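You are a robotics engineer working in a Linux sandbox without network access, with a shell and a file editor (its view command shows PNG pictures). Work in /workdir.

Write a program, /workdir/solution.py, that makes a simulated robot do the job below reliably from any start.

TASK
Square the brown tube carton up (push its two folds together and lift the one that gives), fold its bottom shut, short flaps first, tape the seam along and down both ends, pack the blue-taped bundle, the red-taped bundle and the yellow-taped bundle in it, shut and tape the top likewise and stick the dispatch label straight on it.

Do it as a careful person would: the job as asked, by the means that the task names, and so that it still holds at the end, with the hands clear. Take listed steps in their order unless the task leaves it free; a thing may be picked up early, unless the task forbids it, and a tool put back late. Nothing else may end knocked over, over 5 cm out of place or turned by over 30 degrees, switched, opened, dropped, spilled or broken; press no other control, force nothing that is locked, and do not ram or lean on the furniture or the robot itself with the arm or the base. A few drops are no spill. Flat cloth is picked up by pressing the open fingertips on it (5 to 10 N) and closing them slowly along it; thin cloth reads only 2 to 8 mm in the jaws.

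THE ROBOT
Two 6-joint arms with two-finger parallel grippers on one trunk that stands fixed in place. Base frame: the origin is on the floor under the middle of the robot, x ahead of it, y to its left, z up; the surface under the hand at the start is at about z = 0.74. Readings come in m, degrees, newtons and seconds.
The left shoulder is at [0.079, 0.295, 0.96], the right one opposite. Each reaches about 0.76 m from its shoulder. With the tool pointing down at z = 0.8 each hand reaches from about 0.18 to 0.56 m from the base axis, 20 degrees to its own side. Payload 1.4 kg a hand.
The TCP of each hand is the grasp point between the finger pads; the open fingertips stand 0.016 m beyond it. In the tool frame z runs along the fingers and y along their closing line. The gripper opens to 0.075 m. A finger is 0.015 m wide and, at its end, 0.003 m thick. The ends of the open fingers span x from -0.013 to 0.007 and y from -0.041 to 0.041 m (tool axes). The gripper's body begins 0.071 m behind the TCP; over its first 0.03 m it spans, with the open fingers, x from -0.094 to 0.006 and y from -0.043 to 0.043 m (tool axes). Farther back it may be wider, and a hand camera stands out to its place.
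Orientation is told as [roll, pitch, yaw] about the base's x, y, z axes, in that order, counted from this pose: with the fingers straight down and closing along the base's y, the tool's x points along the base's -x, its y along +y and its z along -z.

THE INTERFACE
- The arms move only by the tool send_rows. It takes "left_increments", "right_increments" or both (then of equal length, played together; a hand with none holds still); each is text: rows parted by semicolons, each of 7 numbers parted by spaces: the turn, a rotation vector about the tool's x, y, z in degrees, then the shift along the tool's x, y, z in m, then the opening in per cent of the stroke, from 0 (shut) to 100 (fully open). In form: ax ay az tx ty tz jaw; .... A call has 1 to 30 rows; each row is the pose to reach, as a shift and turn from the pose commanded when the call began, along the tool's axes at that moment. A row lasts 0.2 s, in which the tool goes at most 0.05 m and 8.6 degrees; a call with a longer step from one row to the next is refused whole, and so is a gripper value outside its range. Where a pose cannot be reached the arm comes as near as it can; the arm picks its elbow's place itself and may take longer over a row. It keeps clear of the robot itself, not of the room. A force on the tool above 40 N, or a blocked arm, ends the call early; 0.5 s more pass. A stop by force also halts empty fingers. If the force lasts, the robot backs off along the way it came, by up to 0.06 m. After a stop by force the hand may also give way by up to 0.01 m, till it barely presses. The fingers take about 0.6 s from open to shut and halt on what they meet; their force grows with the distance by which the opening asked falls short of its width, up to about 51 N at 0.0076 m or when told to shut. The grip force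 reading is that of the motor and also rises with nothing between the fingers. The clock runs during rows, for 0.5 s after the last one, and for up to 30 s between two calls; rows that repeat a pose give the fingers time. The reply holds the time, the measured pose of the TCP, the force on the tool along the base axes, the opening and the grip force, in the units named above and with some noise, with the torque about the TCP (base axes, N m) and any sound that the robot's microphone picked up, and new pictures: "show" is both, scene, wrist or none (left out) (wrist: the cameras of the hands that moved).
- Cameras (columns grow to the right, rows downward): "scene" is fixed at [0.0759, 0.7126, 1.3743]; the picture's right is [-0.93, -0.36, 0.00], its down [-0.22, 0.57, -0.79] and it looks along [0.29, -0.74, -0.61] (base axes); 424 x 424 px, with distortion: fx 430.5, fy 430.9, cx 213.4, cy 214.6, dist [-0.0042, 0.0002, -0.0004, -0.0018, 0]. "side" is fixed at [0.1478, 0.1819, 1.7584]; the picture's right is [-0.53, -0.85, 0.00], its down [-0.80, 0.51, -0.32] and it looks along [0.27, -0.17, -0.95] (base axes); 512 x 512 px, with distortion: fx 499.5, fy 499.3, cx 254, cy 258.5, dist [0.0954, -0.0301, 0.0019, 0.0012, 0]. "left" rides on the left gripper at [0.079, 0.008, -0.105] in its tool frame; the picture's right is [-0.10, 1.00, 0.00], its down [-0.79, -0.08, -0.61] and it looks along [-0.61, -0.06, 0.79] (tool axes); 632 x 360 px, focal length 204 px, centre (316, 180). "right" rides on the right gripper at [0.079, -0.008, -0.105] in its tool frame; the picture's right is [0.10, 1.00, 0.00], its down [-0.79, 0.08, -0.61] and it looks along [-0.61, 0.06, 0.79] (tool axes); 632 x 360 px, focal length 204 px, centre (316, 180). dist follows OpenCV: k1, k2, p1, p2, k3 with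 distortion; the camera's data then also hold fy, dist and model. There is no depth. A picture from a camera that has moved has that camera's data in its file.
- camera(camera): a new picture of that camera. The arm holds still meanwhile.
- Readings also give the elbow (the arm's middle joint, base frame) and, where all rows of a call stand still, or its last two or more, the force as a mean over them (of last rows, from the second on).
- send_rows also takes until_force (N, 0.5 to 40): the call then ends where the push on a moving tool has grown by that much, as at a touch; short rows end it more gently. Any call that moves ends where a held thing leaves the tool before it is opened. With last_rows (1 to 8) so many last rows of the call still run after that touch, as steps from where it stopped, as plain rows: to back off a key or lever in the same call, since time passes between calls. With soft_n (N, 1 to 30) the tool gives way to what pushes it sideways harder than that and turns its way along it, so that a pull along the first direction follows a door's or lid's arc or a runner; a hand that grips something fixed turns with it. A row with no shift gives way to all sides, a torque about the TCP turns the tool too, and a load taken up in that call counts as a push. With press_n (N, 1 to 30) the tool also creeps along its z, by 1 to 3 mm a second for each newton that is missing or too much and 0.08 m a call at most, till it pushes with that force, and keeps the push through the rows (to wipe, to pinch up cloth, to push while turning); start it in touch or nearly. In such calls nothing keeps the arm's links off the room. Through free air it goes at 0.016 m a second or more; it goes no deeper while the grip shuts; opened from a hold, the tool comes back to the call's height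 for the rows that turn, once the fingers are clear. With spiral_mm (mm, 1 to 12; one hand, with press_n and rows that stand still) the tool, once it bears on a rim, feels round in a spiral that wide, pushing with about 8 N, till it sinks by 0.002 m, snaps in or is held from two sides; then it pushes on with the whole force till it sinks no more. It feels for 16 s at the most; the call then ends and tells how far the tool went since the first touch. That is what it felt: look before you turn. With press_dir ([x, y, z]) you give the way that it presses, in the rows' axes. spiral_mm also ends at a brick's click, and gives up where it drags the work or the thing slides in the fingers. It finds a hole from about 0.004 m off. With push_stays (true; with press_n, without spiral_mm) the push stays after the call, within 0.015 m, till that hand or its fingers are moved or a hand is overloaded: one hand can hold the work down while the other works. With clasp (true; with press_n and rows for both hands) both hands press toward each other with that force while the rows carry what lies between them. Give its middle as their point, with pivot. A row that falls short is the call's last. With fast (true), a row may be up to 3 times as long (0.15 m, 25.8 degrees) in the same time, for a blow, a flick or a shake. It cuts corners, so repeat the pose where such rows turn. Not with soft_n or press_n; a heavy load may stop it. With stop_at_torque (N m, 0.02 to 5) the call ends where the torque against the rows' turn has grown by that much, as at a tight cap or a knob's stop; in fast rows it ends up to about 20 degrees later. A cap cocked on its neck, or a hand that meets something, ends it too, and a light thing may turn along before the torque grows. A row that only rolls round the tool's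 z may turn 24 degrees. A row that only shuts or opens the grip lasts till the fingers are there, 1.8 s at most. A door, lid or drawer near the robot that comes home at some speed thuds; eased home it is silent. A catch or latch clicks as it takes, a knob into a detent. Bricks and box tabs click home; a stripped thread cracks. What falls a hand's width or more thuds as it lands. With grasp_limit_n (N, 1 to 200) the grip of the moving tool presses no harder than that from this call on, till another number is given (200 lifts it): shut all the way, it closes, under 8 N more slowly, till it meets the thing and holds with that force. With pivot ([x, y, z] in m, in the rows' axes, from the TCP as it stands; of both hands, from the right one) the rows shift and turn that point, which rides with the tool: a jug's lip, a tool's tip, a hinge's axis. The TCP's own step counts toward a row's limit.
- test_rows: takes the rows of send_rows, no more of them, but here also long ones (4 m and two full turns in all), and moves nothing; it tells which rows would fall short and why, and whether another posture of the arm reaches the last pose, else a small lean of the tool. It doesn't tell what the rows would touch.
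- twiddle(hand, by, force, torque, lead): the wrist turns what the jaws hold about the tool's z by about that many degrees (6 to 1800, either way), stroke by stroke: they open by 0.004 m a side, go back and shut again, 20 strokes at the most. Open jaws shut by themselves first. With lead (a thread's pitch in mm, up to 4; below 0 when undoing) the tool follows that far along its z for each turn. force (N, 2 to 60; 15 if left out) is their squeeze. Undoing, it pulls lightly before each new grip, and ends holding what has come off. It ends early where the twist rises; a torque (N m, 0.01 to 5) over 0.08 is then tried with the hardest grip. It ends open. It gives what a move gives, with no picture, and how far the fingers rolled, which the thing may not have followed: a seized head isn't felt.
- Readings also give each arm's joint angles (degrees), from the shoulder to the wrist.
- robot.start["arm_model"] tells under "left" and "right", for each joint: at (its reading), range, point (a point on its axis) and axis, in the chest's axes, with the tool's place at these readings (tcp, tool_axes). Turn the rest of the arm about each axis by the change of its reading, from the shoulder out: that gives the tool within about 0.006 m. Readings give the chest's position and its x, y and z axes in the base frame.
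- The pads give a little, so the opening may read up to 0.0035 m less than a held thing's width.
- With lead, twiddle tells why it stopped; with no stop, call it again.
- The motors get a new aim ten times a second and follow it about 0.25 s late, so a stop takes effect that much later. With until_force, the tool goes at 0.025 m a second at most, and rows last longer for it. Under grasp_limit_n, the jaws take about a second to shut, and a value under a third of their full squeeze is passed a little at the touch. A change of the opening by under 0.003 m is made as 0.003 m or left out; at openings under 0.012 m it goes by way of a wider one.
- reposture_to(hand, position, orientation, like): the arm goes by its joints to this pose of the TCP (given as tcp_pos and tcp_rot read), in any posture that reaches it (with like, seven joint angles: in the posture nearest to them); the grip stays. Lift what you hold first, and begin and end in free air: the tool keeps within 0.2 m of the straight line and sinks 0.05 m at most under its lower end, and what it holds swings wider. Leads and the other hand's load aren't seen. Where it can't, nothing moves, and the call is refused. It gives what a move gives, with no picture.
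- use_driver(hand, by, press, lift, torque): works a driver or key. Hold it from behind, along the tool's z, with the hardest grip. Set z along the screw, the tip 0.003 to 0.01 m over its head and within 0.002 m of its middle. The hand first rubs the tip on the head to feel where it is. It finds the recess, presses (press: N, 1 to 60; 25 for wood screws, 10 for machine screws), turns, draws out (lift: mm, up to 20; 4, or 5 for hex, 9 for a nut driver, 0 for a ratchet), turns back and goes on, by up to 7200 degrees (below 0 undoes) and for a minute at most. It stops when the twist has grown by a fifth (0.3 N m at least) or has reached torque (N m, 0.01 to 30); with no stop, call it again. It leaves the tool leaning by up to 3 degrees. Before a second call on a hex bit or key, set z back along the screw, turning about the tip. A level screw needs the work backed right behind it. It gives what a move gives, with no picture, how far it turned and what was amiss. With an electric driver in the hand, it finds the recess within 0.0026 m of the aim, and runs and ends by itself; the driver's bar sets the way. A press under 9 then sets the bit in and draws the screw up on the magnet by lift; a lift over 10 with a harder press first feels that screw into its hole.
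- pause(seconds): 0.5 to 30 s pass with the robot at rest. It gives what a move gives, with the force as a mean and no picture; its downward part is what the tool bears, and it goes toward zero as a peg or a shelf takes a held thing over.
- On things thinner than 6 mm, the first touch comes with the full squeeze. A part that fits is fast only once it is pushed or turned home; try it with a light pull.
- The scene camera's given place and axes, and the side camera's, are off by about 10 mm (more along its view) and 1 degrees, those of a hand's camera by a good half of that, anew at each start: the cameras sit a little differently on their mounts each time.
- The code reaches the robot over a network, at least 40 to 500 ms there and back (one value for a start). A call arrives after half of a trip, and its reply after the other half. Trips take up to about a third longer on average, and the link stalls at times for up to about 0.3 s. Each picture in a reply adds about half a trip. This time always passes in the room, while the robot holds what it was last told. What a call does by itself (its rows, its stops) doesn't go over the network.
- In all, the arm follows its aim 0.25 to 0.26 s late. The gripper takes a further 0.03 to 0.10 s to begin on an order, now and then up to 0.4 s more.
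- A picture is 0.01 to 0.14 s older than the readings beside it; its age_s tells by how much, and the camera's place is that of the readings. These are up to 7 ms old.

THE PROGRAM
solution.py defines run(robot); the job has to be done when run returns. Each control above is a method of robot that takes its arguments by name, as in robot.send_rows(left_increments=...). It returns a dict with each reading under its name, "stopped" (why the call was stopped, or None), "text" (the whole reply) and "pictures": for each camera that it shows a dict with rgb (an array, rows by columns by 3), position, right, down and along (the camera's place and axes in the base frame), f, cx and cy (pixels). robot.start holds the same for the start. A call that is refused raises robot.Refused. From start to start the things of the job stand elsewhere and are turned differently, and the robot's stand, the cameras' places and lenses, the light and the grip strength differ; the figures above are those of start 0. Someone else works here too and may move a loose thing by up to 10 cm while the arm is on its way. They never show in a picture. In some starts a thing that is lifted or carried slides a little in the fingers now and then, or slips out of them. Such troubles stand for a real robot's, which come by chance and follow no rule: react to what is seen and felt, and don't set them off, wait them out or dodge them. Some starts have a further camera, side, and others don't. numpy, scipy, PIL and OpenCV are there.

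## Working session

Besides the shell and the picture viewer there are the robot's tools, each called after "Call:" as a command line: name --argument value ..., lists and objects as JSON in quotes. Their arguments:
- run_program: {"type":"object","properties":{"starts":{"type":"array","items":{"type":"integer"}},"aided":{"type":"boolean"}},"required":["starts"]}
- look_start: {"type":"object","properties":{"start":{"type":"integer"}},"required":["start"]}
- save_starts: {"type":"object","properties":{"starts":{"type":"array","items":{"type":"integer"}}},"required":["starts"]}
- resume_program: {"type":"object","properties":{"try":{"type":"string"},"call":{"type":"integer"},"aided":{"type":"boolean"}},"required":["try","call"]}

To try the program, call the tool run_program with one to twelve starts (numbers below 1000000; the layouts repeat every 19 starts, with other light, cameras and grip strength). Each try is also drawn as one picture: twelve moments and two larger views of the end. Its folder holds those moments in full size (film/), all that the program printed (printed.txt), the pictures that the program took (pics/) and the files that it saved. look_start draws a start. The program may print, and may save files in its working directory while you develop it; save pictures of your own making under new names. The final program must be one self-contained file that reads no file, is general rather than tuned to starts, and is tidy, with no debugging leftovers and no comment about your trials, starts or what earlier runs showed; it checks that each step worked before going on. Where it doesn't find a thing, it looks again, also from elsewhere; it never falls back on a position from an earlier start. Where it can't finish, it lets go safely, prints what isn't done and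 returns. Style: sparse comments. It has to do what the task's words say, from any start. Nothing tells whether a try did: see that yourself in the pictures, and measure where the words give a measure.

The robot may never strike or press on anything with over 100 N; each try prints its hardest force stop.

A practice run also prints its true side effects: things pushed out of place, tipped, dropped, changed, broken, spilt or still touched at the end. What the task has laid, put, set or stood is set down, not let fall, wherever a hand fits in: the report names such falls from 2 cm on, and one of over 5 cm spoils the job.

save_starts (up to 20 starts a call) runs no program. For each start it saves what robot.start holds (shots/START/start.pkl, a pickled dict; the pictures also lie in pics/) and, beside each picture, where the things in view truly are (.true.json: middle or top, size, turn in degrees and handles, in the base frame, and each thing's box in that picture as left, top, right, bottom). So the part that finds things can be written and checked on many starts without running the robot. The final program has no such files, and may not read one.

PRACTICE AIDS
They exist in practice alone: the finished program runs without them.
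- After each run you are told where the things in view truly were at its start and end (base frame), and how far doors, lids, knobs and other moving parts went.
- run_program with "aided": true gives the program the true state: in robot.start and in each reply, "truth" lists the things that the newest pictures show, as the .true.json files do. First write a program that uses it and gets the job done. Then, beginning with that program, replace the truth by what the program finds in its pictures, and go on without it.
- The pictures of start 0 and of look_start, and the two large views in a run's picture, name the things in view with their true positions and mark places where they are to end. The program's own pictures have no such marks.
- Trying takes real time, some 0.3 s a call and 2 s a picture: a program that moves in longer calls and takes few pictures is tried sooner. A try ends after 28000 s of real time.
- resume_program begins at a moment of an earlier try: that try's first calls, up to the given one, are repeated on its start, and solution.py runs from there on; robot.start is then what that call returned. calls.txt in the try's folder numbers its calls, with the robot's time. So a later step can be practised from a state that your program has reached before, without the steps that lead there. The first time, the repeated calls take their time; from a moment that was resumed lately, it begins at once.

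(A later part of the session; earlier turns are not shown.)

Call:
run_program --starts '[19,20,22,25,26,27,28,29,30,31,33,34]' --aided true

```text
start 19: the program ran to its end; ended at 1352 s after 875 calls; force stops 0; side effects: none; picture: runs/135_start19/film.png
truly, at the start (base frame, m): brown tube carton middle [0.345, -0.054, 0.742], turned -101.0 degrees; blue-taped bundle middle [0.341, 0.131, 0.758], turned -95.0 degrees; brown tube carton inside top [0.301, -0.046, 0.823], turned -101.0 degrees; red-taped bundle middle [0.407, 0.256, 0.758], turned -101.0 degrees; yellow-taped bundle middle [0.415, 0.342, 0.758], turned 91.0 degrees; dispatch label middle [0.518, -0.234, 0.815], turned -88.0 degrees; brown tube carton front bottom flap middle [0.255, -0.037, 0.742], turned to 0.0 degrees (shut 90.0, open 0.0); brown tube carton left bottom flap middle [0.267, 0.002, 0.748], turned to 0.0 degrees (shut 90.0, open 0.0); brown tube carton left wall middle [0.352, -0.015, 0.748], turned to 2.0 degrees (shut 90.0, open 0.0); brown tube carton back bottom flap middle [0.225, -0.194, 0.751], turned to 0.0 degrees (shut 90.0, open 0.0); brown tube carton back wall middle [0.315, -0.211, 0.751], turned to 178.0 degrees (shut 90.0, open 0.0); brown tube carton left top flap middle [0.438, -0.031, 0.748], turned to 0.0 degrees (shut 90.0, open 0.0); brown tube carton front top flap middle [0.434, -0.071, 0.742], turned to 0.0 degrees (shut 90.0, open 0.0); brown tube carton back top flap middle [0.404, -0.228, 0.751], turned to 0.0 degrees (shut 90.0, open 0.0); leaflet middle [0.652, 0.084, 0.873], turned -92.0 degrees; label feeder middle [0.543, -0.233, 0.777], turned -88.0 degrees
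truly, at the end (base frame, m): brown tube carton middle [0.419, -0.098, 0.792], turned 153.0 degrees; dispatch label middle [0.438, -0.059, 0.845], turned -117.0 degrees; blue tape gun middle [0.341, -0.447, 0.769], turned 6.0 degrees; label feeder middle [0.544, -0.233, 0.777], turned -88.0 degrees; brown tube carton front top flap middle [0.438, -0.062, 0.843], turned to 90.1 degrees (shut 90.0, open 0.0); brown tube carton right wall middle [0.347, 0.03, 0.792], turned to 90.0 degrees (shut 90.0, open 0.0); brown tube carton right top flap middle [0.383, 0.011, 0.839], turned to 89.8 degrees (shut 90.0, open 0.0); brown tube carton left top flap middle [0.529, -0.061, 0.839], turned to 89.8 degrees (shut 90.0, open 0.0)
truly, parts that move: brown tube carton front bottom flap turns from 90 (shut) to 0 (open) degrees: 0 at the start, -1.6 to 90.3 on the way, 90 at the end; brown tube carton left bottom flap turns from 90 (shut) to 0 (open) degrees: 0 at the start, 0 to 136.1 on the way, 89.7 at the end; brown tube carton left wall turns from 90 (shut) to 0 (open) degrees: 2 at the start, 2 to 121.2 on the way, 90 at the end; brown tube carton back bottom flap turns from 90 (shut) to 0 (open) degrees: 0 at the start, -8 to 90.3 on the way, 90 at the end; brown tube carton back wall turns from 90 (shut) to 0 (open) degrees: 178 at the start, 58.8 to 178 on the way, 90 at the end; brown tube carton left top flap turns from 90 (shut) to 0 (open) degrees: 0 at the start, -0.6 to 100.8 on the way, 89.8 at the end; brown tube carton front top flap turns from 90 (shut) to 0 (open) degrees: 0 at the start, -15.1 to 90.3 on the way, 90.1 at the end; brown tube carton back top flap turns from 90 (shut) to 0 (open) degrees: 0 at the start, -15.7 to 90.3 on the way, 90.1 at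 the end

start 20: the program ran to its end; ended at 1442 s after 809 calls; force stops 0; side effects: none; picture: runs/135_start20/film.png
truly, at the start (base frame, m): brown tube carton middle [0.331, -0.141, 0.742], turned -77.0 degrees; blue-taped bundle middle [0.366, 0.041, 0.758], turned -94.0 degrees; brown tube carton inside top [0.287, -0.151, 0.823], turned -77.0 degrees; red-taped bundle middle [0.408, 0.126, 0.758], turned -92.0 degrees; yellow-taped bundle middle [0.42, 0.266, 0.758], turned 133.0 degrees; dispatch label middle [0.587, -0.348, 0.815], turned -93.0 degrees; brown tube carton back wall middle [0.366, -0.297, 0.751], turned to 178.0 degrees (shut 90.0, open 0.0); brown tube carton back top flap middle [0.455, -0.276, 0.751], turned to 0.0 degrees (shut 90.0, open 0.0); brown tube carton back bottom flap middle [0.277, -0.317, 0.751], turned to 0.0 degrees (shut 90.0, open 0.0); brown tube carton right top flap middle [0.46, -0.316, 0.745], turned to -0.0 degrees (shut 90.0, open 0.0); brown tube carton front top flap middle [0.42, -0.12, 0.742], turned to 0.0 degrees (shut 90.0, open 0.0); brown tube carton left wall middle [0.322, -0.102, 0.748], turned to 2.0 degrees (shut 90.0, open 0.0); brown tube carton front bottom flap middle [0.241, -0.161, 0.742], turned to 0.0 degrees (shut 90.0, open 0.0); brown tube carton left top flap middle [0.407, -0.082, 0.748], turned to 0.0 degrees (shut 90.0, open 0.0); brown tube carton left bottom flap middle [0.236, -0.121, 0.748], turned to 0.0 degrees (shut 90.0, open 0.0); label feeder middle [0.613, -0.349, 0.777], turned -93.0 degrees
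truly, at the end (base frame, m): brown tube carton middle [0.409, -0.142, 0.792], turned 146.0 degrees; dispatch label middle [0.424, -0.104, 0.845], turned -123.0 degrees; blue tape gun middle [0.391, -0.546, 0.769], turned 5.0 degrees; ball bearing middle [0.045, 0.43, 0.744], turned 180.0 degrees; brown tube carton front top flap middle [0.431, -0.108, 0.843], turned to 90.2 degrees (shut 90.0, open 0.0); brown tube carton left top flap middle [0.522, -0.119, 0.839], turned to 89.9 degrees (shut 90.0, open 0.0); label feeder middle [0.613, -0.349, 0.777], turned -93.0 degrees; brown tube carton right top flap middle [0.387, -0.029, 0.839], turned to 89.9 degrees (shut 90.0, open 0.0); brown tube carton front bottom flap middle [0.431, -0.108, 0.742], turned to 90.0 degrees (shut 90.0, open 0.0); brown tube carton left wall middle [0.555, -0.142, 0.792], turned to 89.8 degrees (shut 90.0, open 0.0); brown tube carton back top flap middle [0.477, -0.04, 0.843], turned to 90.1 degrees (shut 90.0, open 0.0)
truly, parts that move: brown tube carton back wall turns from 90 (shut) to 0 (open) degrees: 178 at the start, 59.8 to 178 on the way, 90.2 at the end; brown tube carton back top flap turns from 90 (shut) to 0 (open) degrees: 0 at the start, -1.4 to 90.3 on the way, 90.1 at the end; brown tube carton back bottom flap turns from 90 (shut) to 0 (open) degrees: 0 at the start, -9.8 to 90.3 on the way, 90 at the end; brown tube carton right top flap turns from 90 (shut) to 0 (open) degrees: -0 at the start, -0.1 to 129.5 on the way, 89.9 at the end; brown tube carton front top flap turns from 90 (shut) to 0 (open) degrees: 0 at the start, -2.9 to 90.3 on the way, 90.2 at the end; brown tube carton left wall turns from 90 (shut) to 0 (open) degrees: 2 at the start, 2 to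 120.2 on the way, 89.8 at the end; brown tube carton front bottom flap turns from 90 (shut) to 0 (open) degrees: 0 at the start, -0.9 to 90.3 on the way, 90 at the end; brown tube carton left top flap turns from 90 (shut) to 0 (open) degrees: 0 at the start, -4 to 103.9 on the way, 89.9 at the end

start 22: the program ran to its end; ended at 472 s after 295 calls; force stops 0; side effects: tube carton left bottom is still touched; picture: runs/135_start22/film.png
truly, at the start (base frame, m): brown tube carton middle [0.482, 0.205, 0.742], turned -42.0 degrees; blue-taped bundle middle [0.378, 0.347, 0.758], turned -43.0 degrees; brown tube carton inside top [0.452, 0.172, 0.823], turned -42.0 degrees; red-taped bundle middle [0.323, 0.437, 0.758], turned -38.0 degrees; yellow-taped bundle middle [0.235, 0.526, 0.758], turned -31.0 degrees; dispatch label middle [0.759, 0.217, 0.815], turned -45.0 degrees; brown tube carton left bottom flap middle [0.393, 0.168, 0.748], turned to 0.0 degrees (shut 90.0, open 0.0); brown tube carton front bottom flap middle [0.42, 0.138, 0.742], turned to 0.0 degrees (shut 90.0, open 0.0); brown tube carton back bottom flap middle [0.538, 0.03, 0.751], turned to 0.0 degrees (shut 90.0, open 0.0); brown tube carton left wall middle [0.452, 0.232, 0.748], turned to 2.0 degrees (shut 90.0, open 0.0); brown tube carton right bottom flap middle [0.571, 0.006, 0.745], turned to -0.0 degrees (shut 90.0, open 0.0); brown tube carton left top flap middle [0.511, 0.297, 0.748], turned to 0.0 degrees (shut 90.0, open 0.0); brown tube carton back wall middle [0.6, 0.097, 0.751], turned to 178.0 degrees (shut 90.0, open 0.0); brown tube carton front top flap middle [0.543, 0.273, 0.742], turned to 0.0 degrees (shut 90.0, open 0.0)
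truly, at the end (base frame, m): brown tube carton middle [0.367, 0.082, 0.871], turned -87.0 degrees; blue-taped bundle middle [0.365, 0.369, 0.758], turned -45.0 degrees; brown tube carton inside top [0.448, 0.087, 0.916], turned -87.0 degrees; red-taped bundle middle [0.321, 0.746, 0.758], turned 83.0 degrees; yellow-taped bundle middle [0.235, 0.526, 0.758], turned -31.0 degrees; dispatch label middle [0.759, 0.217, 0.815], turned -45.0 degrees; brown tube carton left bottom flap middle [0.439, 0.183, 0.959], turned to 1.6 degrees (shut 90.0, open 0.0); brown tube carton left wall middle [0.44, 0.184, 0.872], turned to 72.3 degrees (shut 90.0, open 0.0); brown tube carton back bottom flap middle [0.523, 0.043, 0.963], turned to 3.1 degrees (shut 90.0, open 0.0); brown tube carton front bottom flap middle [0.362, 0.082, 0.963], turned to -6.0 degrees (shut 90.0, open 0.0); brown tube carton back wall middle [0.525, 0.043, 0.872], turned to 107.7 degrees (shut 90.0, open 0.0); brown tube carton left top flap middle [0.439, 0.183, 0.784], turned to 1.4 degrees (shut 90.0, open 0.0); brown tube carton right bottom flap middle [0.453, -0.059, 0.959], turned to 1.0 degrees (shut 90.0, open 0.0); brown tube carton back top flap middle [0.525, 0.043, 0.78], turned to 1.1 degrees (shut 90.0, open 0.0); brown tube carton front top flap middle [0.366, 0.082, 0.78], turned to -0.6 degrees (shut 90.0, open 0.0); brown tube carton right wall middle [0.453, -0.059, 0.871], turned to 72.3 degrees (shut 90.0, open 0.0)
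truly, parts that move: brown tube carton left bottom flap turns from 90 (shut) to 0 (open) degrees: 0 at the start, -1.5 to 2.9 on the way, 1.6 at the end; brown tube carton front bottom flap turns from 90 (shut) to 0 (open) degrees: 0 at the start, -14.1 to 1.4 on the way, -6 at the end; brown tube carton back bottom flap turns from 90 (shut) to 0 (open) degrees: 0 at the start, -6.7 to 17.9 on the way, 3.1 at the end; brown tube carton left wall turns from 90 (shut) to 0 (open) degrees: 2 at the start, 2 to 120.9 on the way, 72.3 at the end; brown tube carton right bottom flap turns from 90 (shut) to 0 (open) degrees: -0 at the start, -1.5 to 1.8 on the way, 1 at the end; brown tube carton left top flap turns from 90 (shut) to 0 (open) degrees: 0 at the start, 0 to 1.8 on the way, 1.4 at the end; brown tube carton back wall turns from 90 (shut) to 0 (open) degrees: 178 at the start, 59.1 to 178 on the way, 107.7 at the end; brown tube carton front top flap turns from 90 (shut) to 0 (open) degrees: 0 at the start, -4.5 to 3.3 on the way, -0.6 at the end
TROUBLE close the flap is not in the fingers

start 25: the program ran to its end; ended at 1661 s after 854 calls; force stops 0; side effects: none; picture: runs/135_start25/film.png
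truly, at the start (base frame, m): brown tube carton middle [0.383, -0.091, 0.742], turned -94.0 degrees; blue-taped bundle middle [0.542, -0.088, 0.758], turned 177.0 degrees; brown tube carton inside top [0.339, -0.088, 0.823], turned -94.0 degrees; red-taped bundle middle [0.422, 0.1, 0.758], turned -81.0 degrees; yellow-taped bundle middle [0.454, 0.2, 0.758], turned 86.0 degrees; dispatch label middle [0.641, -0.356, 0.815], turned -113.0 degrees; brown tube carton back bottom flap middle [0.281, -0.244, 0.751], turned to 0.0 degrees (shut 90.0, open 0.0); brown tube carton back wall middle [0.372, -0.251, 0.751], turned to 178.0 degrees (shut 90.0, open 0.0); brown tube carton front bottom flap middle [0.292, -0.085, 0.742], turned to 0.0 degrees (shut 90.0, open 0.0); brown tube carton left bottom flap middle [0.299, -0.045, 0.748], turned to 0.0 degrees (shut 90.0, open 0.0); brown tube carton left wall middle [0.386, -0.051, 0.748], turned to 2.0 degrees (shut 90.0, open 0.0); brown tube carton back top flap middle [0.463, -0.257, 0.751], turned to 0.0 degrees (shut 90.0, open 0.0); brown tube carton front top flap middle [0.474, -0.097, 0.742], turned to 0.0 degrees (shut 90.0, open 0.0); brown tube carton left top flap middle [0.473, -0.057, 0.748], turned to 0.0 degrees (shut 90.0, open 0.0); blue tape gun middle [0.393, -0.548, 0.769], turned 5.0 degrees
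truly, at the end (base frame, m): brown tube carton middle [0.386, -0.164, 0.792], turned 141.0 degrees; dispatch label middle [0.406, -0.119, 0.845], turned -131.0 degrees; blue tape gun middle [0.394, -0.551, 0.769], turned 5.0 degrees; brown tube carton front top flap middle [0.412, -0.132, 0.843], turned to 90.1 degrees (shut 90.0, open 0.0); brown tube carton left top flap middle [0.5, -0.152, 0.839], turned to 89.8 degrees (shut 90.0, open 0.0); brown tube carton left wall middle [0.532, -0.178, 0.792], turned to 89.8 degrees (shut 90.0, open 0.0); brown tube carton right top flap middle [0.375, -0.049, 0.839], turned to 89.8 degrees (shut 90.0, open 0.0); brown tube carton back top flap middle [0.463, -0.068, 0.843], turned to 90.1 degrees (shut 90.0, open 0.0); brown tube carton right wall middle [0.343, -0.023, 0.792], turned to 89.8 degrees (shut 90.0, open 0.0); label feeder middle [0.665, -0.366, 0.777], turned -113.0 degrees
truly, parts that move: brown tube carton back bottom flap turns from 90 (shut) to 0 (open) degrees: 0 at the start, -8.3 to 90.3 on the way, 90 at the end; brown tube carton back wall turns from 90 (shut) to 0 (open) degrees: 178 at the start, 61 to 178 on the way, 90.2 at the end; brown tube carton front bottom flap turns from 90 (shut) to 0 (open) degrees: 0 at the start, -2.1 to 90.3 on the way, 90 at the end; brown tube carton left bottom flap turns from 90 (shut) to 0 (open) degrees: 0 at the start, -0.2 to 112.1 on the way, 89.7 at the end; brown tube carton left wall turns from 90 (shut) to 0 (open) degrees: 2 at the start, 2 to 119 on the way, 89.8 at the end; brown tube carton back top flap turns from 90 (shut) to 0 (open) degrees: 0 at the start, -2.5 to 90.3 on the way, 90.1 at the end; brown tube carton front top flap turns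 from 90 (shut) to 0 (open) degrees: 0 at the start, -6.7 to 90.3 on the way, 90.1 at the end; brown tube carton left top flap turns from 90 (shut) to 0 (open) degrees: 0 at the start, -5.4 to 105.5 on the way, 89.8 at the end

start 26: the program did not end by itself; ended at 244 s after 163 calls; force stops 0; side effects: none; picture: runs/135_start26/film.png
truly, at the start (base frame, m): brown tube carton middle [0.505, -0.138, 0.742], turned -95.0 degrees; blue-taped bundle middle [0.547, 0.083, 0.758], turned -86.0 degrees; brown tube carton inside top [0.461, -0.134, 0.823], turned -95.0 degrees; red-taped bundle middle [0.535, 0.157, 0.758], turned -92.0 degrees; yellow-taped bundle middle [0.539, 0.31, 0.758], turned 20.0 degrees; dispatch label middle [0.714, -0.306, 0.815], turned -117.0 degrees; ball bearing middle [0.145, 0.48, 0.744], turned 180.0 degrees; ball bearing middle [0.145, 0.55, 0.744], turned 180.0 degrees; brown tube carton back bottom flap middle [0.4, -0.289, 0.751], turned to 0.0 degrees (shut 90.0, open 0.0); nylon parts holder middle [0.072, 0.542, 0.756], turned 180.0 degrees; blue tape gun middle [0.493, -0.498, 0.769], turned 5.0 degrees; brown tube carton back wall middle [0.49, -0.297, 0.751], turned to 178.0 degrees (shut 90.0, open 0.0); brown tube carton back top flap middle [0.581, -0.306, 0.751], turned to 0.0 degrees (shut 90.0, open 0.0); brown tube carton front bottom flap middle [0.414, -0.13, 0.742], turned to 0.0 degrees (shut 90.0, open 0.0)
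truly, at the end (base frame, m): brown tube carton middle [0.513, 0.004, 0.742], turned -95.0 degrees; blue-taped bundle middle [0.282, 0.55, 0.758], turned 26.0 degrees; red-taped bundle middle [0.345, 0.619, 0.758], turned 26.0 degrees; yellow-taped bundle middle [0.411, 0.675, 0.758], turned 26.0 degrees; dispatch label middle [0.714, -0.306, 0.815], turned -117.0 degrees; brown tube carton back wall middle [0.51, -0.028, 0.902], turned to 101.6 degrees (shut 90.0, open 0.0); brown tube carton right wall middle [0.5, -0.133, 0.822], turned to 78.4 degrees (shut 90.0, open 0.0); brown tube carton back bottom flap middle [0.419, -0.019, 0.903], turned to -0.5 degrees (shut 90.0, open 0.0); brown tube carton back top flap middle [0.601, -0.036, 0.902], turned to 0.0 degrees (shut 90.0, open 0.0); brown tube carton right bottom flap middle [0.413, -0.125, 0.822], turned to 0.9 degrees (shut 90.0, open 0.0); brown tube carton right top flap middle [0.587, -0.141, 0.822], turned to -0.0 degrees (shut 90.0, open 0.0); brown tube carton front bottom flap middle [0.422, 0.012, 0.742], turned to 0.3 degrees (shut 90.0, open 0.0); brown tube carton left wall middle [0.522, 0.109, 0.822], turned to 78.4 degrees (shut 90.0, open 0.0); brown tube carton left bottom flap middle [0.435, 0.117, 0.822], turned to 0.1 degrees (shut 90.0, open 0.0); brown tube carton left top flap middle [0.609, 0.101, 0.822], turned to -0.1 degrees (shut 90.0, open 0.0); ball bearing middle [0.145, 0.48, 0.744], turned 180.0 degrees
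truly, parts that move: brown tube carton back bottom flap turns from 90 (shut) to 0 (open) degrees: 0 at the start, -0.5 to 0 on the way, -0.5 at the end; brown tube carton back wall turns from 90 (shut) to 0 (open) degrees: 178 at the start, 61.1 to 178 on the way, 101.6 at the end; brown tube carton back top flap turns from 90 (shut) to 0 (open) degrees: 0 at the start, 0 to 0 on the way, 0 at the end; brown tube carton front bottom flap turns from 90 (shut) to 0 (open) degrees: 0 at the start, -0.6 to 0.3 on the way, 0.3 at the end; brown tube carton left bottom flap turns from 90 (shut) to 0 (open) degrees: 0 at the start, 0 to 0.1 on the way, 0.1 at the end; brown tube carton left wall turns from 90 (shut) to 0 (open) degrees: 2 at the start, 2 to 118.9 on the way, 78.4 at the end; brown tube carton left top flap turns from 90 (shut) to 0 (open) degrees: 0 at the start, -0.1 to 0 on the way, -0.1 at the end; brown tube carton front top flap turns from 90 (shut) to 0 (open) degrees: 0 at the start, 0 to 1 on the way, 1 at the end

start 27: the program ran to its end; ended at 1171 s after 664 calls; force stops 0; side effects: tube carton left top is still touched; picture: runs/135_start27/film.png
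truly, at the start (base frame, m): brown tube carton middle [0.302, 0.018, 0.742], turned -69.0 degrees; blue-taped bundle middle [0.514, 0.014, 0.758], turned 179.0 degrees; brown tube carton inside top [0.26, 0.001, 0.823], turned -69.0 degrees; red-taped bundle middle [0.318, 0.242, 0.758], turned -58.0 degrees; yellow-taped bundle middle [0.358, 0.367, 0.758], turned -95.0 degrees; dispatch label middle [0.572, -0.189, 0.815], turned -111.0 degrees; brown tube carton front bottom flap middle [0.217, -0.016, 0.742], turned to 0.0 degrees (shut 90.0, open 0.0); brown tube carton left bottom flap middle [0.206, 0.023, 0.748], turned to 0.0 degrees (shut 90.0, open 0.0); brown tube carton back bottom flap middle [0.275, -0.165, 0.751], turned to 0.0 degrees (shut 90.0, open 0.0); brown tube carton left wall middle [0.287, 0.055, 0.748], turned to 2.0 degrees (shut 90.0, open 0.0); brown tube carton back wall middle [0.36, -0.131, 0.751], turned to 178.0 degrees (shut 90.0, open 0.0); brown tube carton left top flap middle [0.369, 0.087, 0.748], turned to 0.0 degrees (shut 90.0, open 0.0); brown tube carton right bottom flap middle [0.294, -0.201, 0.745], turned to -0.0 degrees (shut 90.0, open 0.0); brown tube carton right wall middle [0.375, -0.169, 0.745], turned to 2.0 degrees (shut 90.0, open 0.0); brown tube carton front top flap middle [0.387, 0.051, 0.742], turned to 0.0 degrees (shut 90.0, open 0.0); brown tube carton back top flap middle [0.445, -0.098, 0.751], turned to 0.0 degrees (shut 90.0, open 0.0)
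truly, at the end (base frame, m): brown tube carton middle [0.337, 0.002, 0.792], turned 91.0 degrees; blue-taped bundle middle [0.376, 0.007, 0.765], turned -179.0 degrees; brown tube carton inside top [0.418, 0.003, 0.748], turned 91.0 degrees; red-taped bundle middle [0.474, -0.004, 0.765], turned -179.0 degrees; yellow-taped bundle middle [0.424, 0.0, 0.765], turned -179.0 degrees; dispatch label middle [0.572, -0.189, 0.815], turned -111.0 degrees; brown tube carton left top flap middle [0.421, -0.116, 0.88], turned to 2.2 degrees (shut 90.0, open 0.0); brown tube carton left wall middle [0.421, -0.118, 0.792], turned to 89.6 degrees (shut 90.0, open 0.0); brown tube carton back top flap middle [0.498, 0.006, 0.884], turned to 3.8 degrees (shut 90.0, open 0.0); brown tube carton back wall middle [0.5, 0.006, 0.792], turned to 90.4 degrees (shut 90.0, open 0.0); brown tube carton left bottom flap middle [0.42, -0.077, 0.745], turned to 89.7 degrees (shut 90.0, open 0.0); label feeder middle [0.596, -0.198, 0.777], turned -111.0 degrees; brown tube carton front top flap middle [0.332, 0.002, 0.883], turned to -7.2 degrees (shut 90.0, open 0.0); brown tube carton back bottom flap middle [0.46, 0.005, 0.742], turned to 90.0 degrees (shut 90.0, open 0.0); brown tube carton front bottom flap middle [0.377, 0.003, 0.742], turned to 90.0 degrees (shut 90.0, open 0.0); brown tube carton right top flap middle [0.416, 0.125, 0.88], turned to 1.4 degrees (shut 90.0, open 0.0)
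truly, parts that move: brown tube carton front bottom flap turns from 90 (shut) to 0 (open) degrees: 0 at the start, -1.5 to 90.3 on the way, 90 at the end; brown tube carton left bottom flap turns from 90 (shut) to 0 (open) degrees: 0 at the start, -1.7 to 127.1 on the way, 89.7 at the end; brown tube carton back bottom flap turns from 90 (shut) to 0 (open) degrees: 0 at the start, -10.1 to 90.3 on the way, 90 at the end; brown tube carton left wall turns from 90 (shut) to 0 (open) degrees: 2 at the start, 2 to 119.1 on the way, 89.6 at the end; brown tube carton back wall turns from 90 (shut) to 0 (open) degrees: 178 at the start, 60.9 to 178 on the way, 90.4 at the end; brown tube carton left top flap turns from 90 (shut) to 0 (open) degrees: 0 at the start, -4.7 to 5.3 on the way, 2.2 at the end; brown tube carton right bottom flap turns from 90 (shut) to 0 (open) degrees: -0 at the start, -0 to 112.4 on the way, 89.7 at the end; brown tube carton right wall turns from 90 (shut) to 0 (open) degrees: 2 at the start, 2 to 119.1 on the way, 89.6 at the end
TROUBLE close the flap is not in the fingers

start 28: the program ran to its end; ended at 1532 s after 929 calls; force stops 0; side effects: tc gun is still touched; picture: runs/135_start28/film.png
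truly, at the start (base frame, m): brown tube carton middle [0.253, -0.202, 0.742], turned -90.0 degrees; blue-taped bundle middle [0.388, -0.02, 0.758], turned -97.0 degrees; brown tube carton inside top [0.208, -0.202, 0.823], turned -90.0 degrees; red-taped bundle middle [0.38, 0.065, 0.758], turned -90.0 degrees; yellow-taped bundle middle [0.444, 0.207, 0.758], turned 140.0 degrees; dispatch label middle [0.524, -0.435, 0.815], turned -92.0 degrees; brown tube carton front top flap middle [0.344, -0.203, 0.742], turned to 0.0 degrees (shut 90.0, open 0.0); brown tube carton left top flap middle [0.34, -0.162, 0.748], turned to 0.0 degrees (shut 90.0, open 0.0); brown tube carton left wall middle [0.253, -0.162, 0.748], turned to 2.0 degrees (shut 90.0, open 0.0); brown tube carton back top flap middle [0.343, -0.362, 0.751], turned to 0.0 degrees (shut 90.0, open 0.0); brown tube carton back wall middle [0.252, -0.362, 0.751], turned to 178.0 degrees (shut 90.0, open 0.0); brown tube carton front bottom flap middle [0.161, -0.202, 0.742], turned to 0.0 degrees (shut 90.0, open 0.0); brown tube carton left bottom flap middle [0.165, -0.162, 0.748], turned to 0.0 degrees (shut 90.0, open 0.0); brown tube carton back bottom flap middle [0.161, -0.362, 0.751], turned to 0.0 degrees (shut 90.0, open 0.0); label feeder middle [0.55, -0.436, 0.777], turned -92.0 degrees; leaflet middle [0.648, -0.123, 0.873], turned -91.0 degrees
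truly, at the end (base frame, m): brown tube carton middle [0.319, -0.231, 0.792], turned 124.0 degrees; blue-taped bundle middle [0.358, -0.196, 0.765], turned -151.0 degrees; red-taped bundle middle [0.441, -0.158, 0.765], turned -146.0 degrees; yellow-taped bundle middle [0.401, -0.174, 0.765], turned 32.0 degrees; dispatch label middle [0.524, -0.435, 0.815], turned -92.0 degrees; blue tape gun middle [0.492, -0.338, 1.002], turned -46.0 degrees; brown tube carton right top flap middle [0.341, -0.117, 0.841], turned to 86.9 degrees (shut 90.0, open 0.0); brown tube carton front top flap middle [0.344, -0.214, 0.871], turned to 47.5 degrees (shut 90.0, open 0.0); brown tube carton back top flap middle [0.43, -0.155, 0.871], turned to 47.1 degrees (shut 90.0, open 0.0); brown tube carton right wall middle [0.318, -0.084, 0.792], turned to 90.0 degrees (shut 90.0, open 0.0); brown tube carton left top flap middle [0.433, -0.251, 0.841], turned to 86.9 degrees (shut 90.0, open 0.0); brown tube carton back wall middle [0.454, -0.138, 0.792], turned to 90.0 degrees (shut 90.0, open 0.0); brown tube carton left wall middle [0.456, -0.285, 0.792], turned to 90.0 degrees (shut 90.0, open 0.0); brown tube carton left bottom flap middle [0.433, -0.251, 0.745], turned to 89.7 degrees (shut 90.0, open 0.0); label feeder middle [0.55, -0.436, 0.777], turned -92.0 degrees; leaflet middle [0.648, -0.123, 0.873], turned -91.0 degrees
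truly, parts that move: brown tube carton front top flap turns from 90 (shut) to 0 (open) degrees: 0 at the start, -15.8 to 82.3 on the way, 47.5 at the end; brown tube carton left top flap turns from 90 (shut) to 0 (open) degrees: 0 at the start, -1.7 to 107.5 on the way, 86.9 at the end; brown tube carton left wall turns from 90 (shut) to 0 (open) degrees: 2 at the start, 2 to 111.6 on the way, 90 at the end; brown tube carton back top flap turns from 90 (shut) to 0 (open) degrees: 0 at the start, -3 to 84.4 on the way, 47.1 at the end; brown tube carton back wall turns from 90 (shut) to 0 (open) degrees: 178 at the start, 68.4 to 178 on the way, 90 at the end; brown tube carton front bottom flap turns from 90 (shut) to 0 (open) degrees: 0 at the start, -2.1 to 90.3 on the way, 90 at the end; brown tube carton left bottom flap turns from 90 (shut) to 0 (open) degrees: 0 at the start, 0 to 110.2 on the way, 89.7 at the end; brown tube carton back bottom flap turns from 90 (shut) to 0 (open) degrees: 0 at the start, -9.2 to 90.3 on the way, 90 at the end
TROUBLE close the carton is not where it was

start 29: the program ran to its end; ended at 1122 s after 658 calls; force stops 0; side effects: none; picture: runs/135_start29/film.png
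truly, at the start (base frame, m): brown tube carton middle [0.321, -0.119, 0.742], turned -99.0 degrees; blue-taped bundle middle [0.36, 0.103, 0.758], turned -88.0 degrees; brown tube carton inside top [0.277, -0.112, 0.823], turned -99.0 degrees; red-taped bundle middle [0.38, 0.165, 0.758], turned -90.0 degrees; yellow-taped bundle middle [0.323, 0.317, 0.758], turned -22.0 degrees; dispatch label middle [0.517, -0.321, 0.815], turned -99.0 degrees; brown tube carton back wall middle [0.296, -0.277, 0.751], turned to 178.0 degrees (shut 90.0, open 0.0); brown tube carton front top flap middle [0.412, -0.134, 0.742], turned to 0.0 degrees (shut 90.0, open 0.0); brown tube carton back top flap middle [0.386, -0.292, 0.751], turned to 0.0 degrees (shut 90.0, open 0.0); brown tube carton left wall middle [0.328, -0.08, 0.748], turned to 2.0 degrees (shut 90.0, open 0.0); brown tube carton left top flap middle [0.414, -0.094, 0.748], turned to 0.0 degrees (shut 90.0, open 0.0); brown tube carton front bottom flap middle [0.231, -0.105, 0.742], turned to 0.0 degrees (shut 90.0, open 0.0); brown tube carton back bottom flap middle [0.206, -0.263, 0.751], turned to 0.0 degrees (shut 90.0, open 0.0); brown tube carton left bottom flap middle [0.241, -0.066, 0.748], turned to 0.0 degrees (shut 90.0, open 0.0); label feeder middle [0.542, -0.325, 0.777], turned -99.0 degrees; leaflet middle [0.61, -0.017, 0.873], turned -92.0 degrees
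truly, at the end (base frame, m): brown tube carton middle [0.275, -0.195, 0.792], turned 114.0 degrees; dispatch label middle [0.517, -0.321, 0.815], turned -99.0 degrees; brown tube carton back top flap middle [0.387, -0.145, 0.843], turned to 90.2 degrees (shut 90.0, open 0.0); blue tape gun middle [0.286, -0.486, 0.769], turned 41.0 degrees; brown tube carton right top flap middle [0.317, -0.087, 0.839], turned to 90.0 degrees (shut 90.0, open 0.0); brown tube carton back wall middle [0.424, -0.128, 0.792], turned to 90.2 degrees (shut 90.0, open 0.0); brown tube carton front top flap middle [0.312, -0.178, 0.843], turned to 90.2 degrees (shut 90.0, open 0.0); brown tube carton right wall middle [0.301, -0.05, 0.792], turned to 89.8 degrees (shut 90.0, open 0.0); leaflet middle [0.618, -0.015, 0.873], turned -90.0 degrees; label feeder middle [0.542, -0.325, 0.777], turned -99.0 degrees
truly, parts that move: brown tube carton back wall turns from 90 (shut) to 0 (open) degrees: 178 at the start, 58.6 to 178 on the way, 90.2 at the end; brown tube carton front top flap turns from 90 (shut) to 0 (open) degrees: 0 at the start, -6.2 to 90.3 on the way, 90.2 at the end; brown tube carton back top flap turns from 90 (shut) to 0 (open) degrees: 0 at the start, -2.8 to 90.3 on the way, 90.2 at the end; brown tube carton left wall turns from 90 (shut) to 0 (open) degrees: 2 at the start, 2 to 121.4 on the way, 89.8 at the end; brown tube carton left top flap turns from 90 (shut) to 0 (open) degrees: 0 at the start, -4.4 to 109.2 on the way, 90 at the end; brown tube carton front bottom flap turns from 90 (shut) to 0 (open) degrees: 0 at the start, 0 to 90.3 on the way, 90 at the end; brown tube carton back bottom flap turns from 90 (shut) to 0 (open) degrees: 0 at the start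, -8 to 90.3 on the way, 90 at the end; brown tube carton left bottom flap turns from 90 (shut) to 0 (open) degrees: 0 at the start, 0 to 133 on the way, 89.7 at the end
^^^^^^^^^^^
  File "solution.py", line 491, in move
    self.send(self.rows({hand: self.orders(hand, path if isinstance(path, list) else [path]) for hand, path in paths.items()}, speed, turn, jaw))
    ~~~~~~~~~^^^^^^^^^^^^^^^^^^^^^^^^^^^^^^^^^^^^^^^^^^^^^^^^^^^^^^^^^^^^^^^^^^^^^^^^^^^^^^^^^^^^^^^^^^^^^^^^^^^^^^^^^^^^^^^^^^^^^^^^^^^^^^^^^^^^
  File "solution.py", line 2552, in told
    g, b = TRUTH["blue tape gun"], dict(TRUTH["brown tube carton"]); b["top"] = min([b["centre"] + rz(b["yaw"]) @ (0, s, 0) for s in (0.0818, -0.0818)], key=lambda p: norm(p - self.carton.at.p)); est = self.tool("right") @ self.grips[GUN.name].inv()
                                                                                                                                                                                                                               ~~~~~~~~~~^^^^^^^^^^
KeyError: 'tape gun'

start 30: the program ran to its end; ended at 1547 s after 829 calls; force stops 0; side effects: none; picture: runs/135_start30/film.png
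truly, at the start (base frame, m): brown tube carton middle [0.424, 0.156, 0.742], turned -45.0 degrees; blue-taped bundle middle [0.343, 0.336, 0.758], turned -46.0 degrees; brown tube carton inside top [0.393, 0.124, 0.823], turned -45.0 degrees; red-taped bundle middle [0.293, 0.385, 0.758], turned -45.0 degrees; yellow-taped bundle middle [0.22, 0.469, 0.758], turned 139.0 degrees; dispatch label middle [0.732, 0.166, 0.815], turned -45.0 degrees; brown tube carton left bottom flap middle [0.334, 0.122, 0.748], turned to 0.0 degrees (shut 90.0, open 0.0); brown tube carton front bottom flap middle [0.36, 0.091, 0.742], turned to 0.0 degrees (shut 90.0, open 0.0); brown tube carton back bottom flap middle [0.473, -0.022, 0.751], turned to 0.0 degrees (shut 90.0, open 0.0); brown tube carton left wall middle [0.396, 0.184, 0.748], turned to 2.0 degrees (shut 90.0, open 0.0); brown tube carton back wall middle [0.537, 0.043, 0.751], turned to 178.0 degrees (shut 90.0, open 0.0); brown tube carton left top flap middle [0.458, 0.246, 0.748], turned to 0.0 degrees (shut 90.0, open 0.0); leaflet middle [0.611, 0.483, 0.873], turned -45.0 degrees; brown tube carton front top flap middle [0.489, 0.22, 0.742], turned to 0.0 degrees (shut 90.0, open 0.0); brown tube carton back top flap middle [0.602, 0.107, 0.751], turned to 0.0 degrees (shut 90.0, open 0.0)
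truly, at the end (base frame, m): brown tube carton middle [0.055, -0.485, 0.165], turned -44.0 degrees; blue-taped bundle middle [0.297, 0.655, 0.758], turned 80.0 degrees; brown tube carton inside top [0.086, -0.453, 0.084], turned -44.0 degrees; red-taped bundle middle [0.361, 0.724, 0.758], turned 78.0 degrees; yellow-taped bundle middle [0.22, 0.469, 0.758], turned 139.0 degrees; dispatch label middle [0.732, 0.166, 0.815], turned -45.0 degrees
truly, parts that move: brown tube carton left bottom flap turns from 90 (shut) to 0 (open) degrees: 0 at the start, 0 to 128.7 on the way, 90 at the end; brown tube carton front bottom flap turns from 90 (shut) to 0 (open) degrees: 0 at the start, 0 to 90.3 on the way, 89.8 at the end; brown tube carton back bottom flap turns from 90 (shut) to 0 (open) degrees: 0 at the start, -7 to 90.3 on the way, 90.3 at the end; brown tube carton left wall turns from 90 (shut) to 0 (open) degrees: 2 at the start, 2 to 122.7 on the way, 89.8 at the end; brown tube carton back wall turns from 90 (shut) to 0 (open) degrees: 178 at the start, 57.3 to 178 on the way, 90.2 at the end; brown tube carton left top flap turns from 90 (shut) to 0 (open) degrees: 0 at the start, -1.8 to 2.2 on the way, 1.5 at the end; brown tube carton front top flap turns from 90 (shut) to 0 (open) degrees: 0 at the start, -2.2 to 2.9 on the way, -1.1 at the end; brown tube carton back top flap turns from 90 (shut) to 0 (open) degrees: 0 at the start, -0.6 to 4.5 on the way, 4 at the end
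TROUBLE close the carton cannot be made out

start 31: the program ran to its end; ended at 1470 s after 774 calls; force stops 0; side effects: none; picture: runs/135_start31/film.png
truly, at the start (base frame, m): brown tube carton middle [0.259, -0.168, 0.742], turned -91.0 degrees; blue-taped bundle middle [0.517, -0.104, 0.758], turned -2.0 degrees; brown tube carton inside top [0.215, -0.167, 0.823], turned -91.0 degrees; red-taped bundle middle [0.27, 0.018, 0.758], turned 76.0 degrees; yellow-taped bundle middle [0.457, 0.207, 0.758], turned -115.0 degrees; dispatch label middle [0.5, -0.422, 0.815], turned -91.0 degrees; brown tube carton left wall middle [0.26, -0.128, 0.748], turned to 2.0 degrees (shut 90.0, open 0.0); brown tube carton left top flap middle [0.347, -0.129, 0.748], turned to 0.0 degrees (shut 90.0, open 0.0); brown tube carton left bottom flap middle [0.172, -0.127, 0.748], turned to 0.0 degrees (shut 90.0, open 0.0); brown tube carton back top flap middle [0.348, -0.329, 0.751], turned to 0.0 degrees (shut 90.0, open 0.0); brown tube carton front top flap middle [0.351, -0.169, 0.742], turned to 0.0 degrees (shut 90.0, open 0.0); brown tube carton back wall middle [0.257, -0.328, 0.751], turned to 178.0 degrees (shut 90.0, open 0.0); brown tube carton front bottom flap middle [0.168, -0.167, 0.742], turned to 0.0 degrees (shut 90.0, open 0.0); brown tube carton back bottom flap middle [0.166, -0.327, 0.751], turned to 0.0 degrees (shut 90.0, open 0.0); label feeder middle [0.526, -0.422, 0.777], turned -91.0 degrees; leaflet middle [0.664, -0.102, 0.873], turned -92.0 degrees
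truly, at the end (base frame, m): brown tube carton middle [0.34, -0.193, 0.792], turned 131.0 degrees; dispatch label middle [0.365, -0.168, 0.845], turned -139.0 degrees; brown tube carton front top flap middle [0.371, -0.166, 0.843], turned to 90.1 degrees (shut 90.0, open 0.0); brown tube carton left top flap middle [0.455, -0.2, 0.839], turned to 89.8 degrees (shut 90.0, open 0.0); blue tape gun middle [0.342, -0.602, 0.769], turned 4.0 degrees; brown tube carton left wall middle [0.482, -0.231, 0.792], turned to 89.8 degrees (shut 90.0, open 0.0); label feeder middle [0.526, -0.422, 0.777], turned -91.0 degrees; brown tube carton back top flap middle [0.432, -0.112, 0.843], turned to 90.1 degrees (shut 90.0, open 0.0); brown tube carton right top flap middle [0.348, -0.078, 0.839], turned to 89.9 degrees (shut 90.0, open 0.0); brown tube carton right wall middle [0.321, -0.048, 0.792], turned to 89.8 degrees (shut 90.0, open 0.0); brown tube carton back wall middle [0.463, -0.085, 0.792], turned to 90.2 degrees (shut 90.0, open 0.0)
truly, parts that move: brown tube carton left wall turns from 90 (shut) to 0 (open) degrees: 2 at the start, 2 to 120 on the way, 89.8 at the end; brown tube carton left top flap turns from 90 (shut) to 0 (open) degrees: 0 at the start, -2.5 to 102.3 on the way, 89.8 at the end; brown tube carton left bottom flap turns from 90 (shut) to 0 (open) degrees: 0 at the start, 0 to 133.9 on the way, 89.7 at the end; brown tube carton back top flap turns from 90 (shut) to 0 (open) degrees: 0 at the start, -15.1 to 90.3 on the way, 90.1 at the end; brown tube carton front top flap turns from 90 (shut) to 0 (open) degrees: 0 at the start, -15.5 to 90.3 on the way, 90.1 at the end; brown tube carton back wall turns from 90 (shut) to 0 (open) degrees: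 178 at the start, 60 to 178 on the way, 90.2 at the end; brown tube carton front bottom flap turns from 90 (shut) to 0 (open) degrees: 0 at the start, -1.5 to 90.3 on the way, 90 at the end; brown tube carton back bottom flap turns from 90 (shut) to 0 (open) degrees: 0 at the start, -8.8 to 90.3 on the way, 90 at the end

start 33: the program ran to its end; ended at 106 s after 71 calls; force stops 0; side effects: none; picture: runs/135_start33/film.png
truly, at the start (base frame, m): brown tube carton middle [0.292, -0.147, 0.742], turned -76.0 degrees; blue-taped bundle middle [0.398, 0.022, 0.758], turned -91.0 degrees; brown tube carton inside top [0.249, -0.158, 0.823], turned -76.0 degrees; red-taped bundle middle [0.347, 0.113, 0.758], turned -91.0 degrees; yellow-taped bundle middle [0.364, 0.231, 0.758], turned -56.0 degrees; dispatch label middle [0.584, -0.354, 0.815], turned -87.0 degrees; brown tube carton back wall middle [0.331, -0.302, 0.751], turned to 178.0 degrees (shut 90.0, open 0.0); brown tube carton back top flap middle [0.42, -0.28, 0.751], turned to 0.0 degrees (shut 90.0, open 0.0); brown tube carton left wall middle [0.282, -0.108, 0.748], turned to 2.0 degrees (shut 90.0, open 0.0); brown tube carton front top flap middle [0.381, -0.125, 0.742], turned to 0.0 degrees (shut 90.0, open 0.0); brown tube carton back bottom flap middle [0.242, -0.325, 0.751], turned to 0.0 degrees (shut 90.0, open 0.0); brown tube carton left top flap middle [0.367, -0.087, 0.748], turned to 0.0 degrees (shut 90.0, open 0.0); brown tube carton front bottom flap middle [0.204, -0.169, 0.742], turned to 0.0 degrees (shut 90.0, open 0.0); brown tube carton left bottom flap middle [0.198, -0.13, 0.748], turned to 0.0 degrees (shut 90.0, open 0.0); leaflet middle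 [0.651, 0.032, 0.873], turned -90.0 degrees; label feeder middle [0.61, -0.352, 0.777], turned -87.0 degrees
truly, at the end (base frame, m): brown tube carton middle [0.292, -0.147, 0.742], turned -76.0 degrees; blue-taped bundle middle [0.398, 0.022, 0.758], turned -91.0 degrees; brown tube carton inside top [0.249, -0.158, 0.823], turned -76.0 degrees; red-taped bundle middle [0.347, 0.113, 0.758], turned -91.0 degrees; yellow-taped bundle middle [0.364, 0.231, 0.758], turned -56.0 degrees; dispatch label middle [0.584, -0.354, 0.815], turned -87.0 degrees; brown tube carton back bottom flap middle [0.242, -0.325, 0.751], turned to 0.0 degrees (shut 90.0, open 0.0); brown tube carton back wall middle [0.331, -0.302, 0.751], turned to 178.0 degrees (shut 90.0, open 0.0); brown tube carton back top flap middle [0.42, -0.28, 0.751], turned to 0.0 degrees (shut 90.0, open 0.0); brown tube carton front bottom flap middle [0.204, -0.169, 0.742], turned to 0.0 degrees (shut 90.0, open 0.0); brown tube carton left bottom flap middle [0.198, -0.13, 0.748], turned to 0.0 degrees (shut 90.0, open 0.0); brown tube carton left wall middle [0.282, -0.108, 0.748], turned to 2.0 degrees (shut 90.0, open 0.0); brown tube carton left top flap middle [0.367, -0.087, 0.748], turned to 0.0 degrees (shut 90.0, open 0.0); brown tube carton front top flap middle [0.381, -0.125, 0.742], turned to 0.0 degrees (shut 90.0, open 0.0); blue tape gun middle [0.343, -0.548, 0.769], turned 5.0 degrees; leaflet middle [0.651, 0.032, 0.873], turned -90.0 degrees
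truly, parts that move: brown tube carton back wall turns from 90 (shut) to 0 (open) degrees: 178 at the start, 178 to 178 on the way, 178 at the end; brown tube carton back top flap turns from 90 (shut) to 0 (open) degrees: 0 at the start, 0 to 0 on the way, 0 at the end; brown tube carton left wall turns from 90 (shut) to 0 (open) degrees: 2 at the start, 2 to 2 on the way, 2 at the end; brown tube carton front top flap turns from 90 (shut) to 0 (open) degrees: 0 at the start, 0 to 0 on the way, 0 at the end; brown tube carton back bottom flap turns from 90 (shut) to 0 (open) degrees: 0 at the start, 0 to 0 on the way, 0 at the end; brown tube carton left top flap turns from 90 (shut) to 0 (open) degrees: 0 at the start, 0 to 0 on the way, 0 at the end; brown tube carton front bottom flap turns from 90 (shut) to 0 (open) degrees: 0 at the start, 0 to 0 on the way, 0 at the end; brown tube carton left bottom flap turns from 90 (shut) to 0 (open) degrees: 0 at the start, 0 to 0 on the way, 0 at the end
TROUBLE survey not found: blue bundle

start 34: the program ran to its end; ended at 1181 s after 637 calls; force stops 1, the hardest at 40 N; side effects: vm leaflet was pushed out of place; vm leaflet is still touched; picture: runs/135_start34/film.png
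truly, at the start (base frame, m): brown tube carton middle [0.432, -0.115, 0.742], turned -73.0 degrees; blue-taped bundle middle [0.57, 0.088, 0.758], turned 103.0 degrees; brown tube carton inside top [0.39, -0.128, 0.823], turned -73.0 degrees; red-taped bundle middle [0.53, 0.165, 0.758], turned -90.0 degrees; yellow-taped bundle middle [0.44, 0.264, 0.758], turned -94.0 degrees; dispatch label middle [0.679, -0.331, 0.815], turned -97.0 degrees; nylon parts holder middle [0.072, 0.542, 0.756], turned 180.0 degrees; slotted rotor middle [0.072, 0.614, 0.785], turned 0.0 degrees; brown tube carton back bottom flap middle [0.393, -0.295, 0.751], turned to 0.0 degrees (shut 90.0, open 0.0); blue tape gun middle [0.494, -0.498, 0.769], turned 5.0 degrees; brown tube carton back wall middle [0.48, -0.268, 0.751], turned to 178.0 degrees (shut 90.0, open 0.0); brown tube carton front bottom flap middle [0.345, -0.142, 0.742], turned to 0.0 degrees (shut 90.0, open 0.0); leaflet middle [0.0, 0.799, 0.873], turned 0.0 degrees
truly, at the end (base frame, m): brown tube carton middle [0.321, 0.029, 0.792], turned 89.0 degrees; blue-taped bundle middle [0.619, 0.316, 0.758], turned 68.0 degrees; brown tube carton inside top [0.403, 0.028, 0.748], turned 89.0 degrees; red-taped bundle middle [0.34, 0.621, 0.758], turned 25.0 degrees; yellow-taped bundle middle [0.402, 0.683, 0.758], turned -154.0 degrees; dispatch label middle [0.679, -0.331, 0.815], turned -97.0 degrees; leaflet middle [-0.02, 0.875, 0.891], turned 0.0 degrees; ear defenders middle [0.32, 1.05, 0.891], turned -100.0 degrees; slotted rotor middle [0.072, 0.614, 0.785], turned 0.0 degrees; blue tape gun middle [0.45, -0.489, 0.769], turned 36.0 degrees; nylon parts holder middle [0.072, 0.542, 0.756], turned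 180.0 degrees; brown tube carton left top flap middle [0.401, -0.093, 0.88], turned to 1.0 degrees (shut 90.0, open 0.0); brown tube carton left wall middle [0.401, -0.093, 0.792], turned to 89.5 degrees (shut 90.0, open 0.0); brown tube carton front top flap middle [0.322, 0.029, 0.884], turned to 1.1 degrees (shut 90.0, open 0.0); brown tube carton left bottom flap middle [0.402, -0.053, 0.745], turned to 89.8 degrees (shut 90.0, open 0.0)
truly, parts that move: brown tube carton back bottom flap turns from 90 (shut) to 0 (open) degrees: 0 at the start, -7.8 to 90.3 on the way, 90 at the end; brown tube carton back wall turns from 90 (shut) to 0 (open) degrees: 178 at the start, 58.4 to 178 on the way, 90.5 at the end; brown tube carton front bottom flap turns from 90 (shut) to 0 (open) degrees: 0 at the start, -1.2 to 90.3 on the way, 90.1 at the end; brown tube carton left bottom flap turns from 90 (shut) to 0 (open) degrees: 0 at the start, -0.2 to 132.8 on the way, 89.8 at the end; brown tube carton back top flap turns from 90 (shut) to 0 (open) degrees: 0 at the start, -1 to 1.5 on the way, 1.1 at the end; brown tube carton left wall turns from 90 (shut) to 0 (open) degrees: 2 at the start, 2 to 121.6 on the way, 89.5 at the end; brown tube carton left top flap turns from 90 (shut) to 0 (open) degrees: 0 at the start, -0.5 to 1.4 on the way, 1 at the end; brown tube carton front top flap turns from 90 (shut) to 0 (open) degrees: 0 at the start, -2.5 to 5.8 on the way, 1.1 at the end
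TROUBLE pack a move was cut short (stopped in row 27 (left hand): the arm was blocked (hand on something outside); the commanded pose is now the measured one)
```

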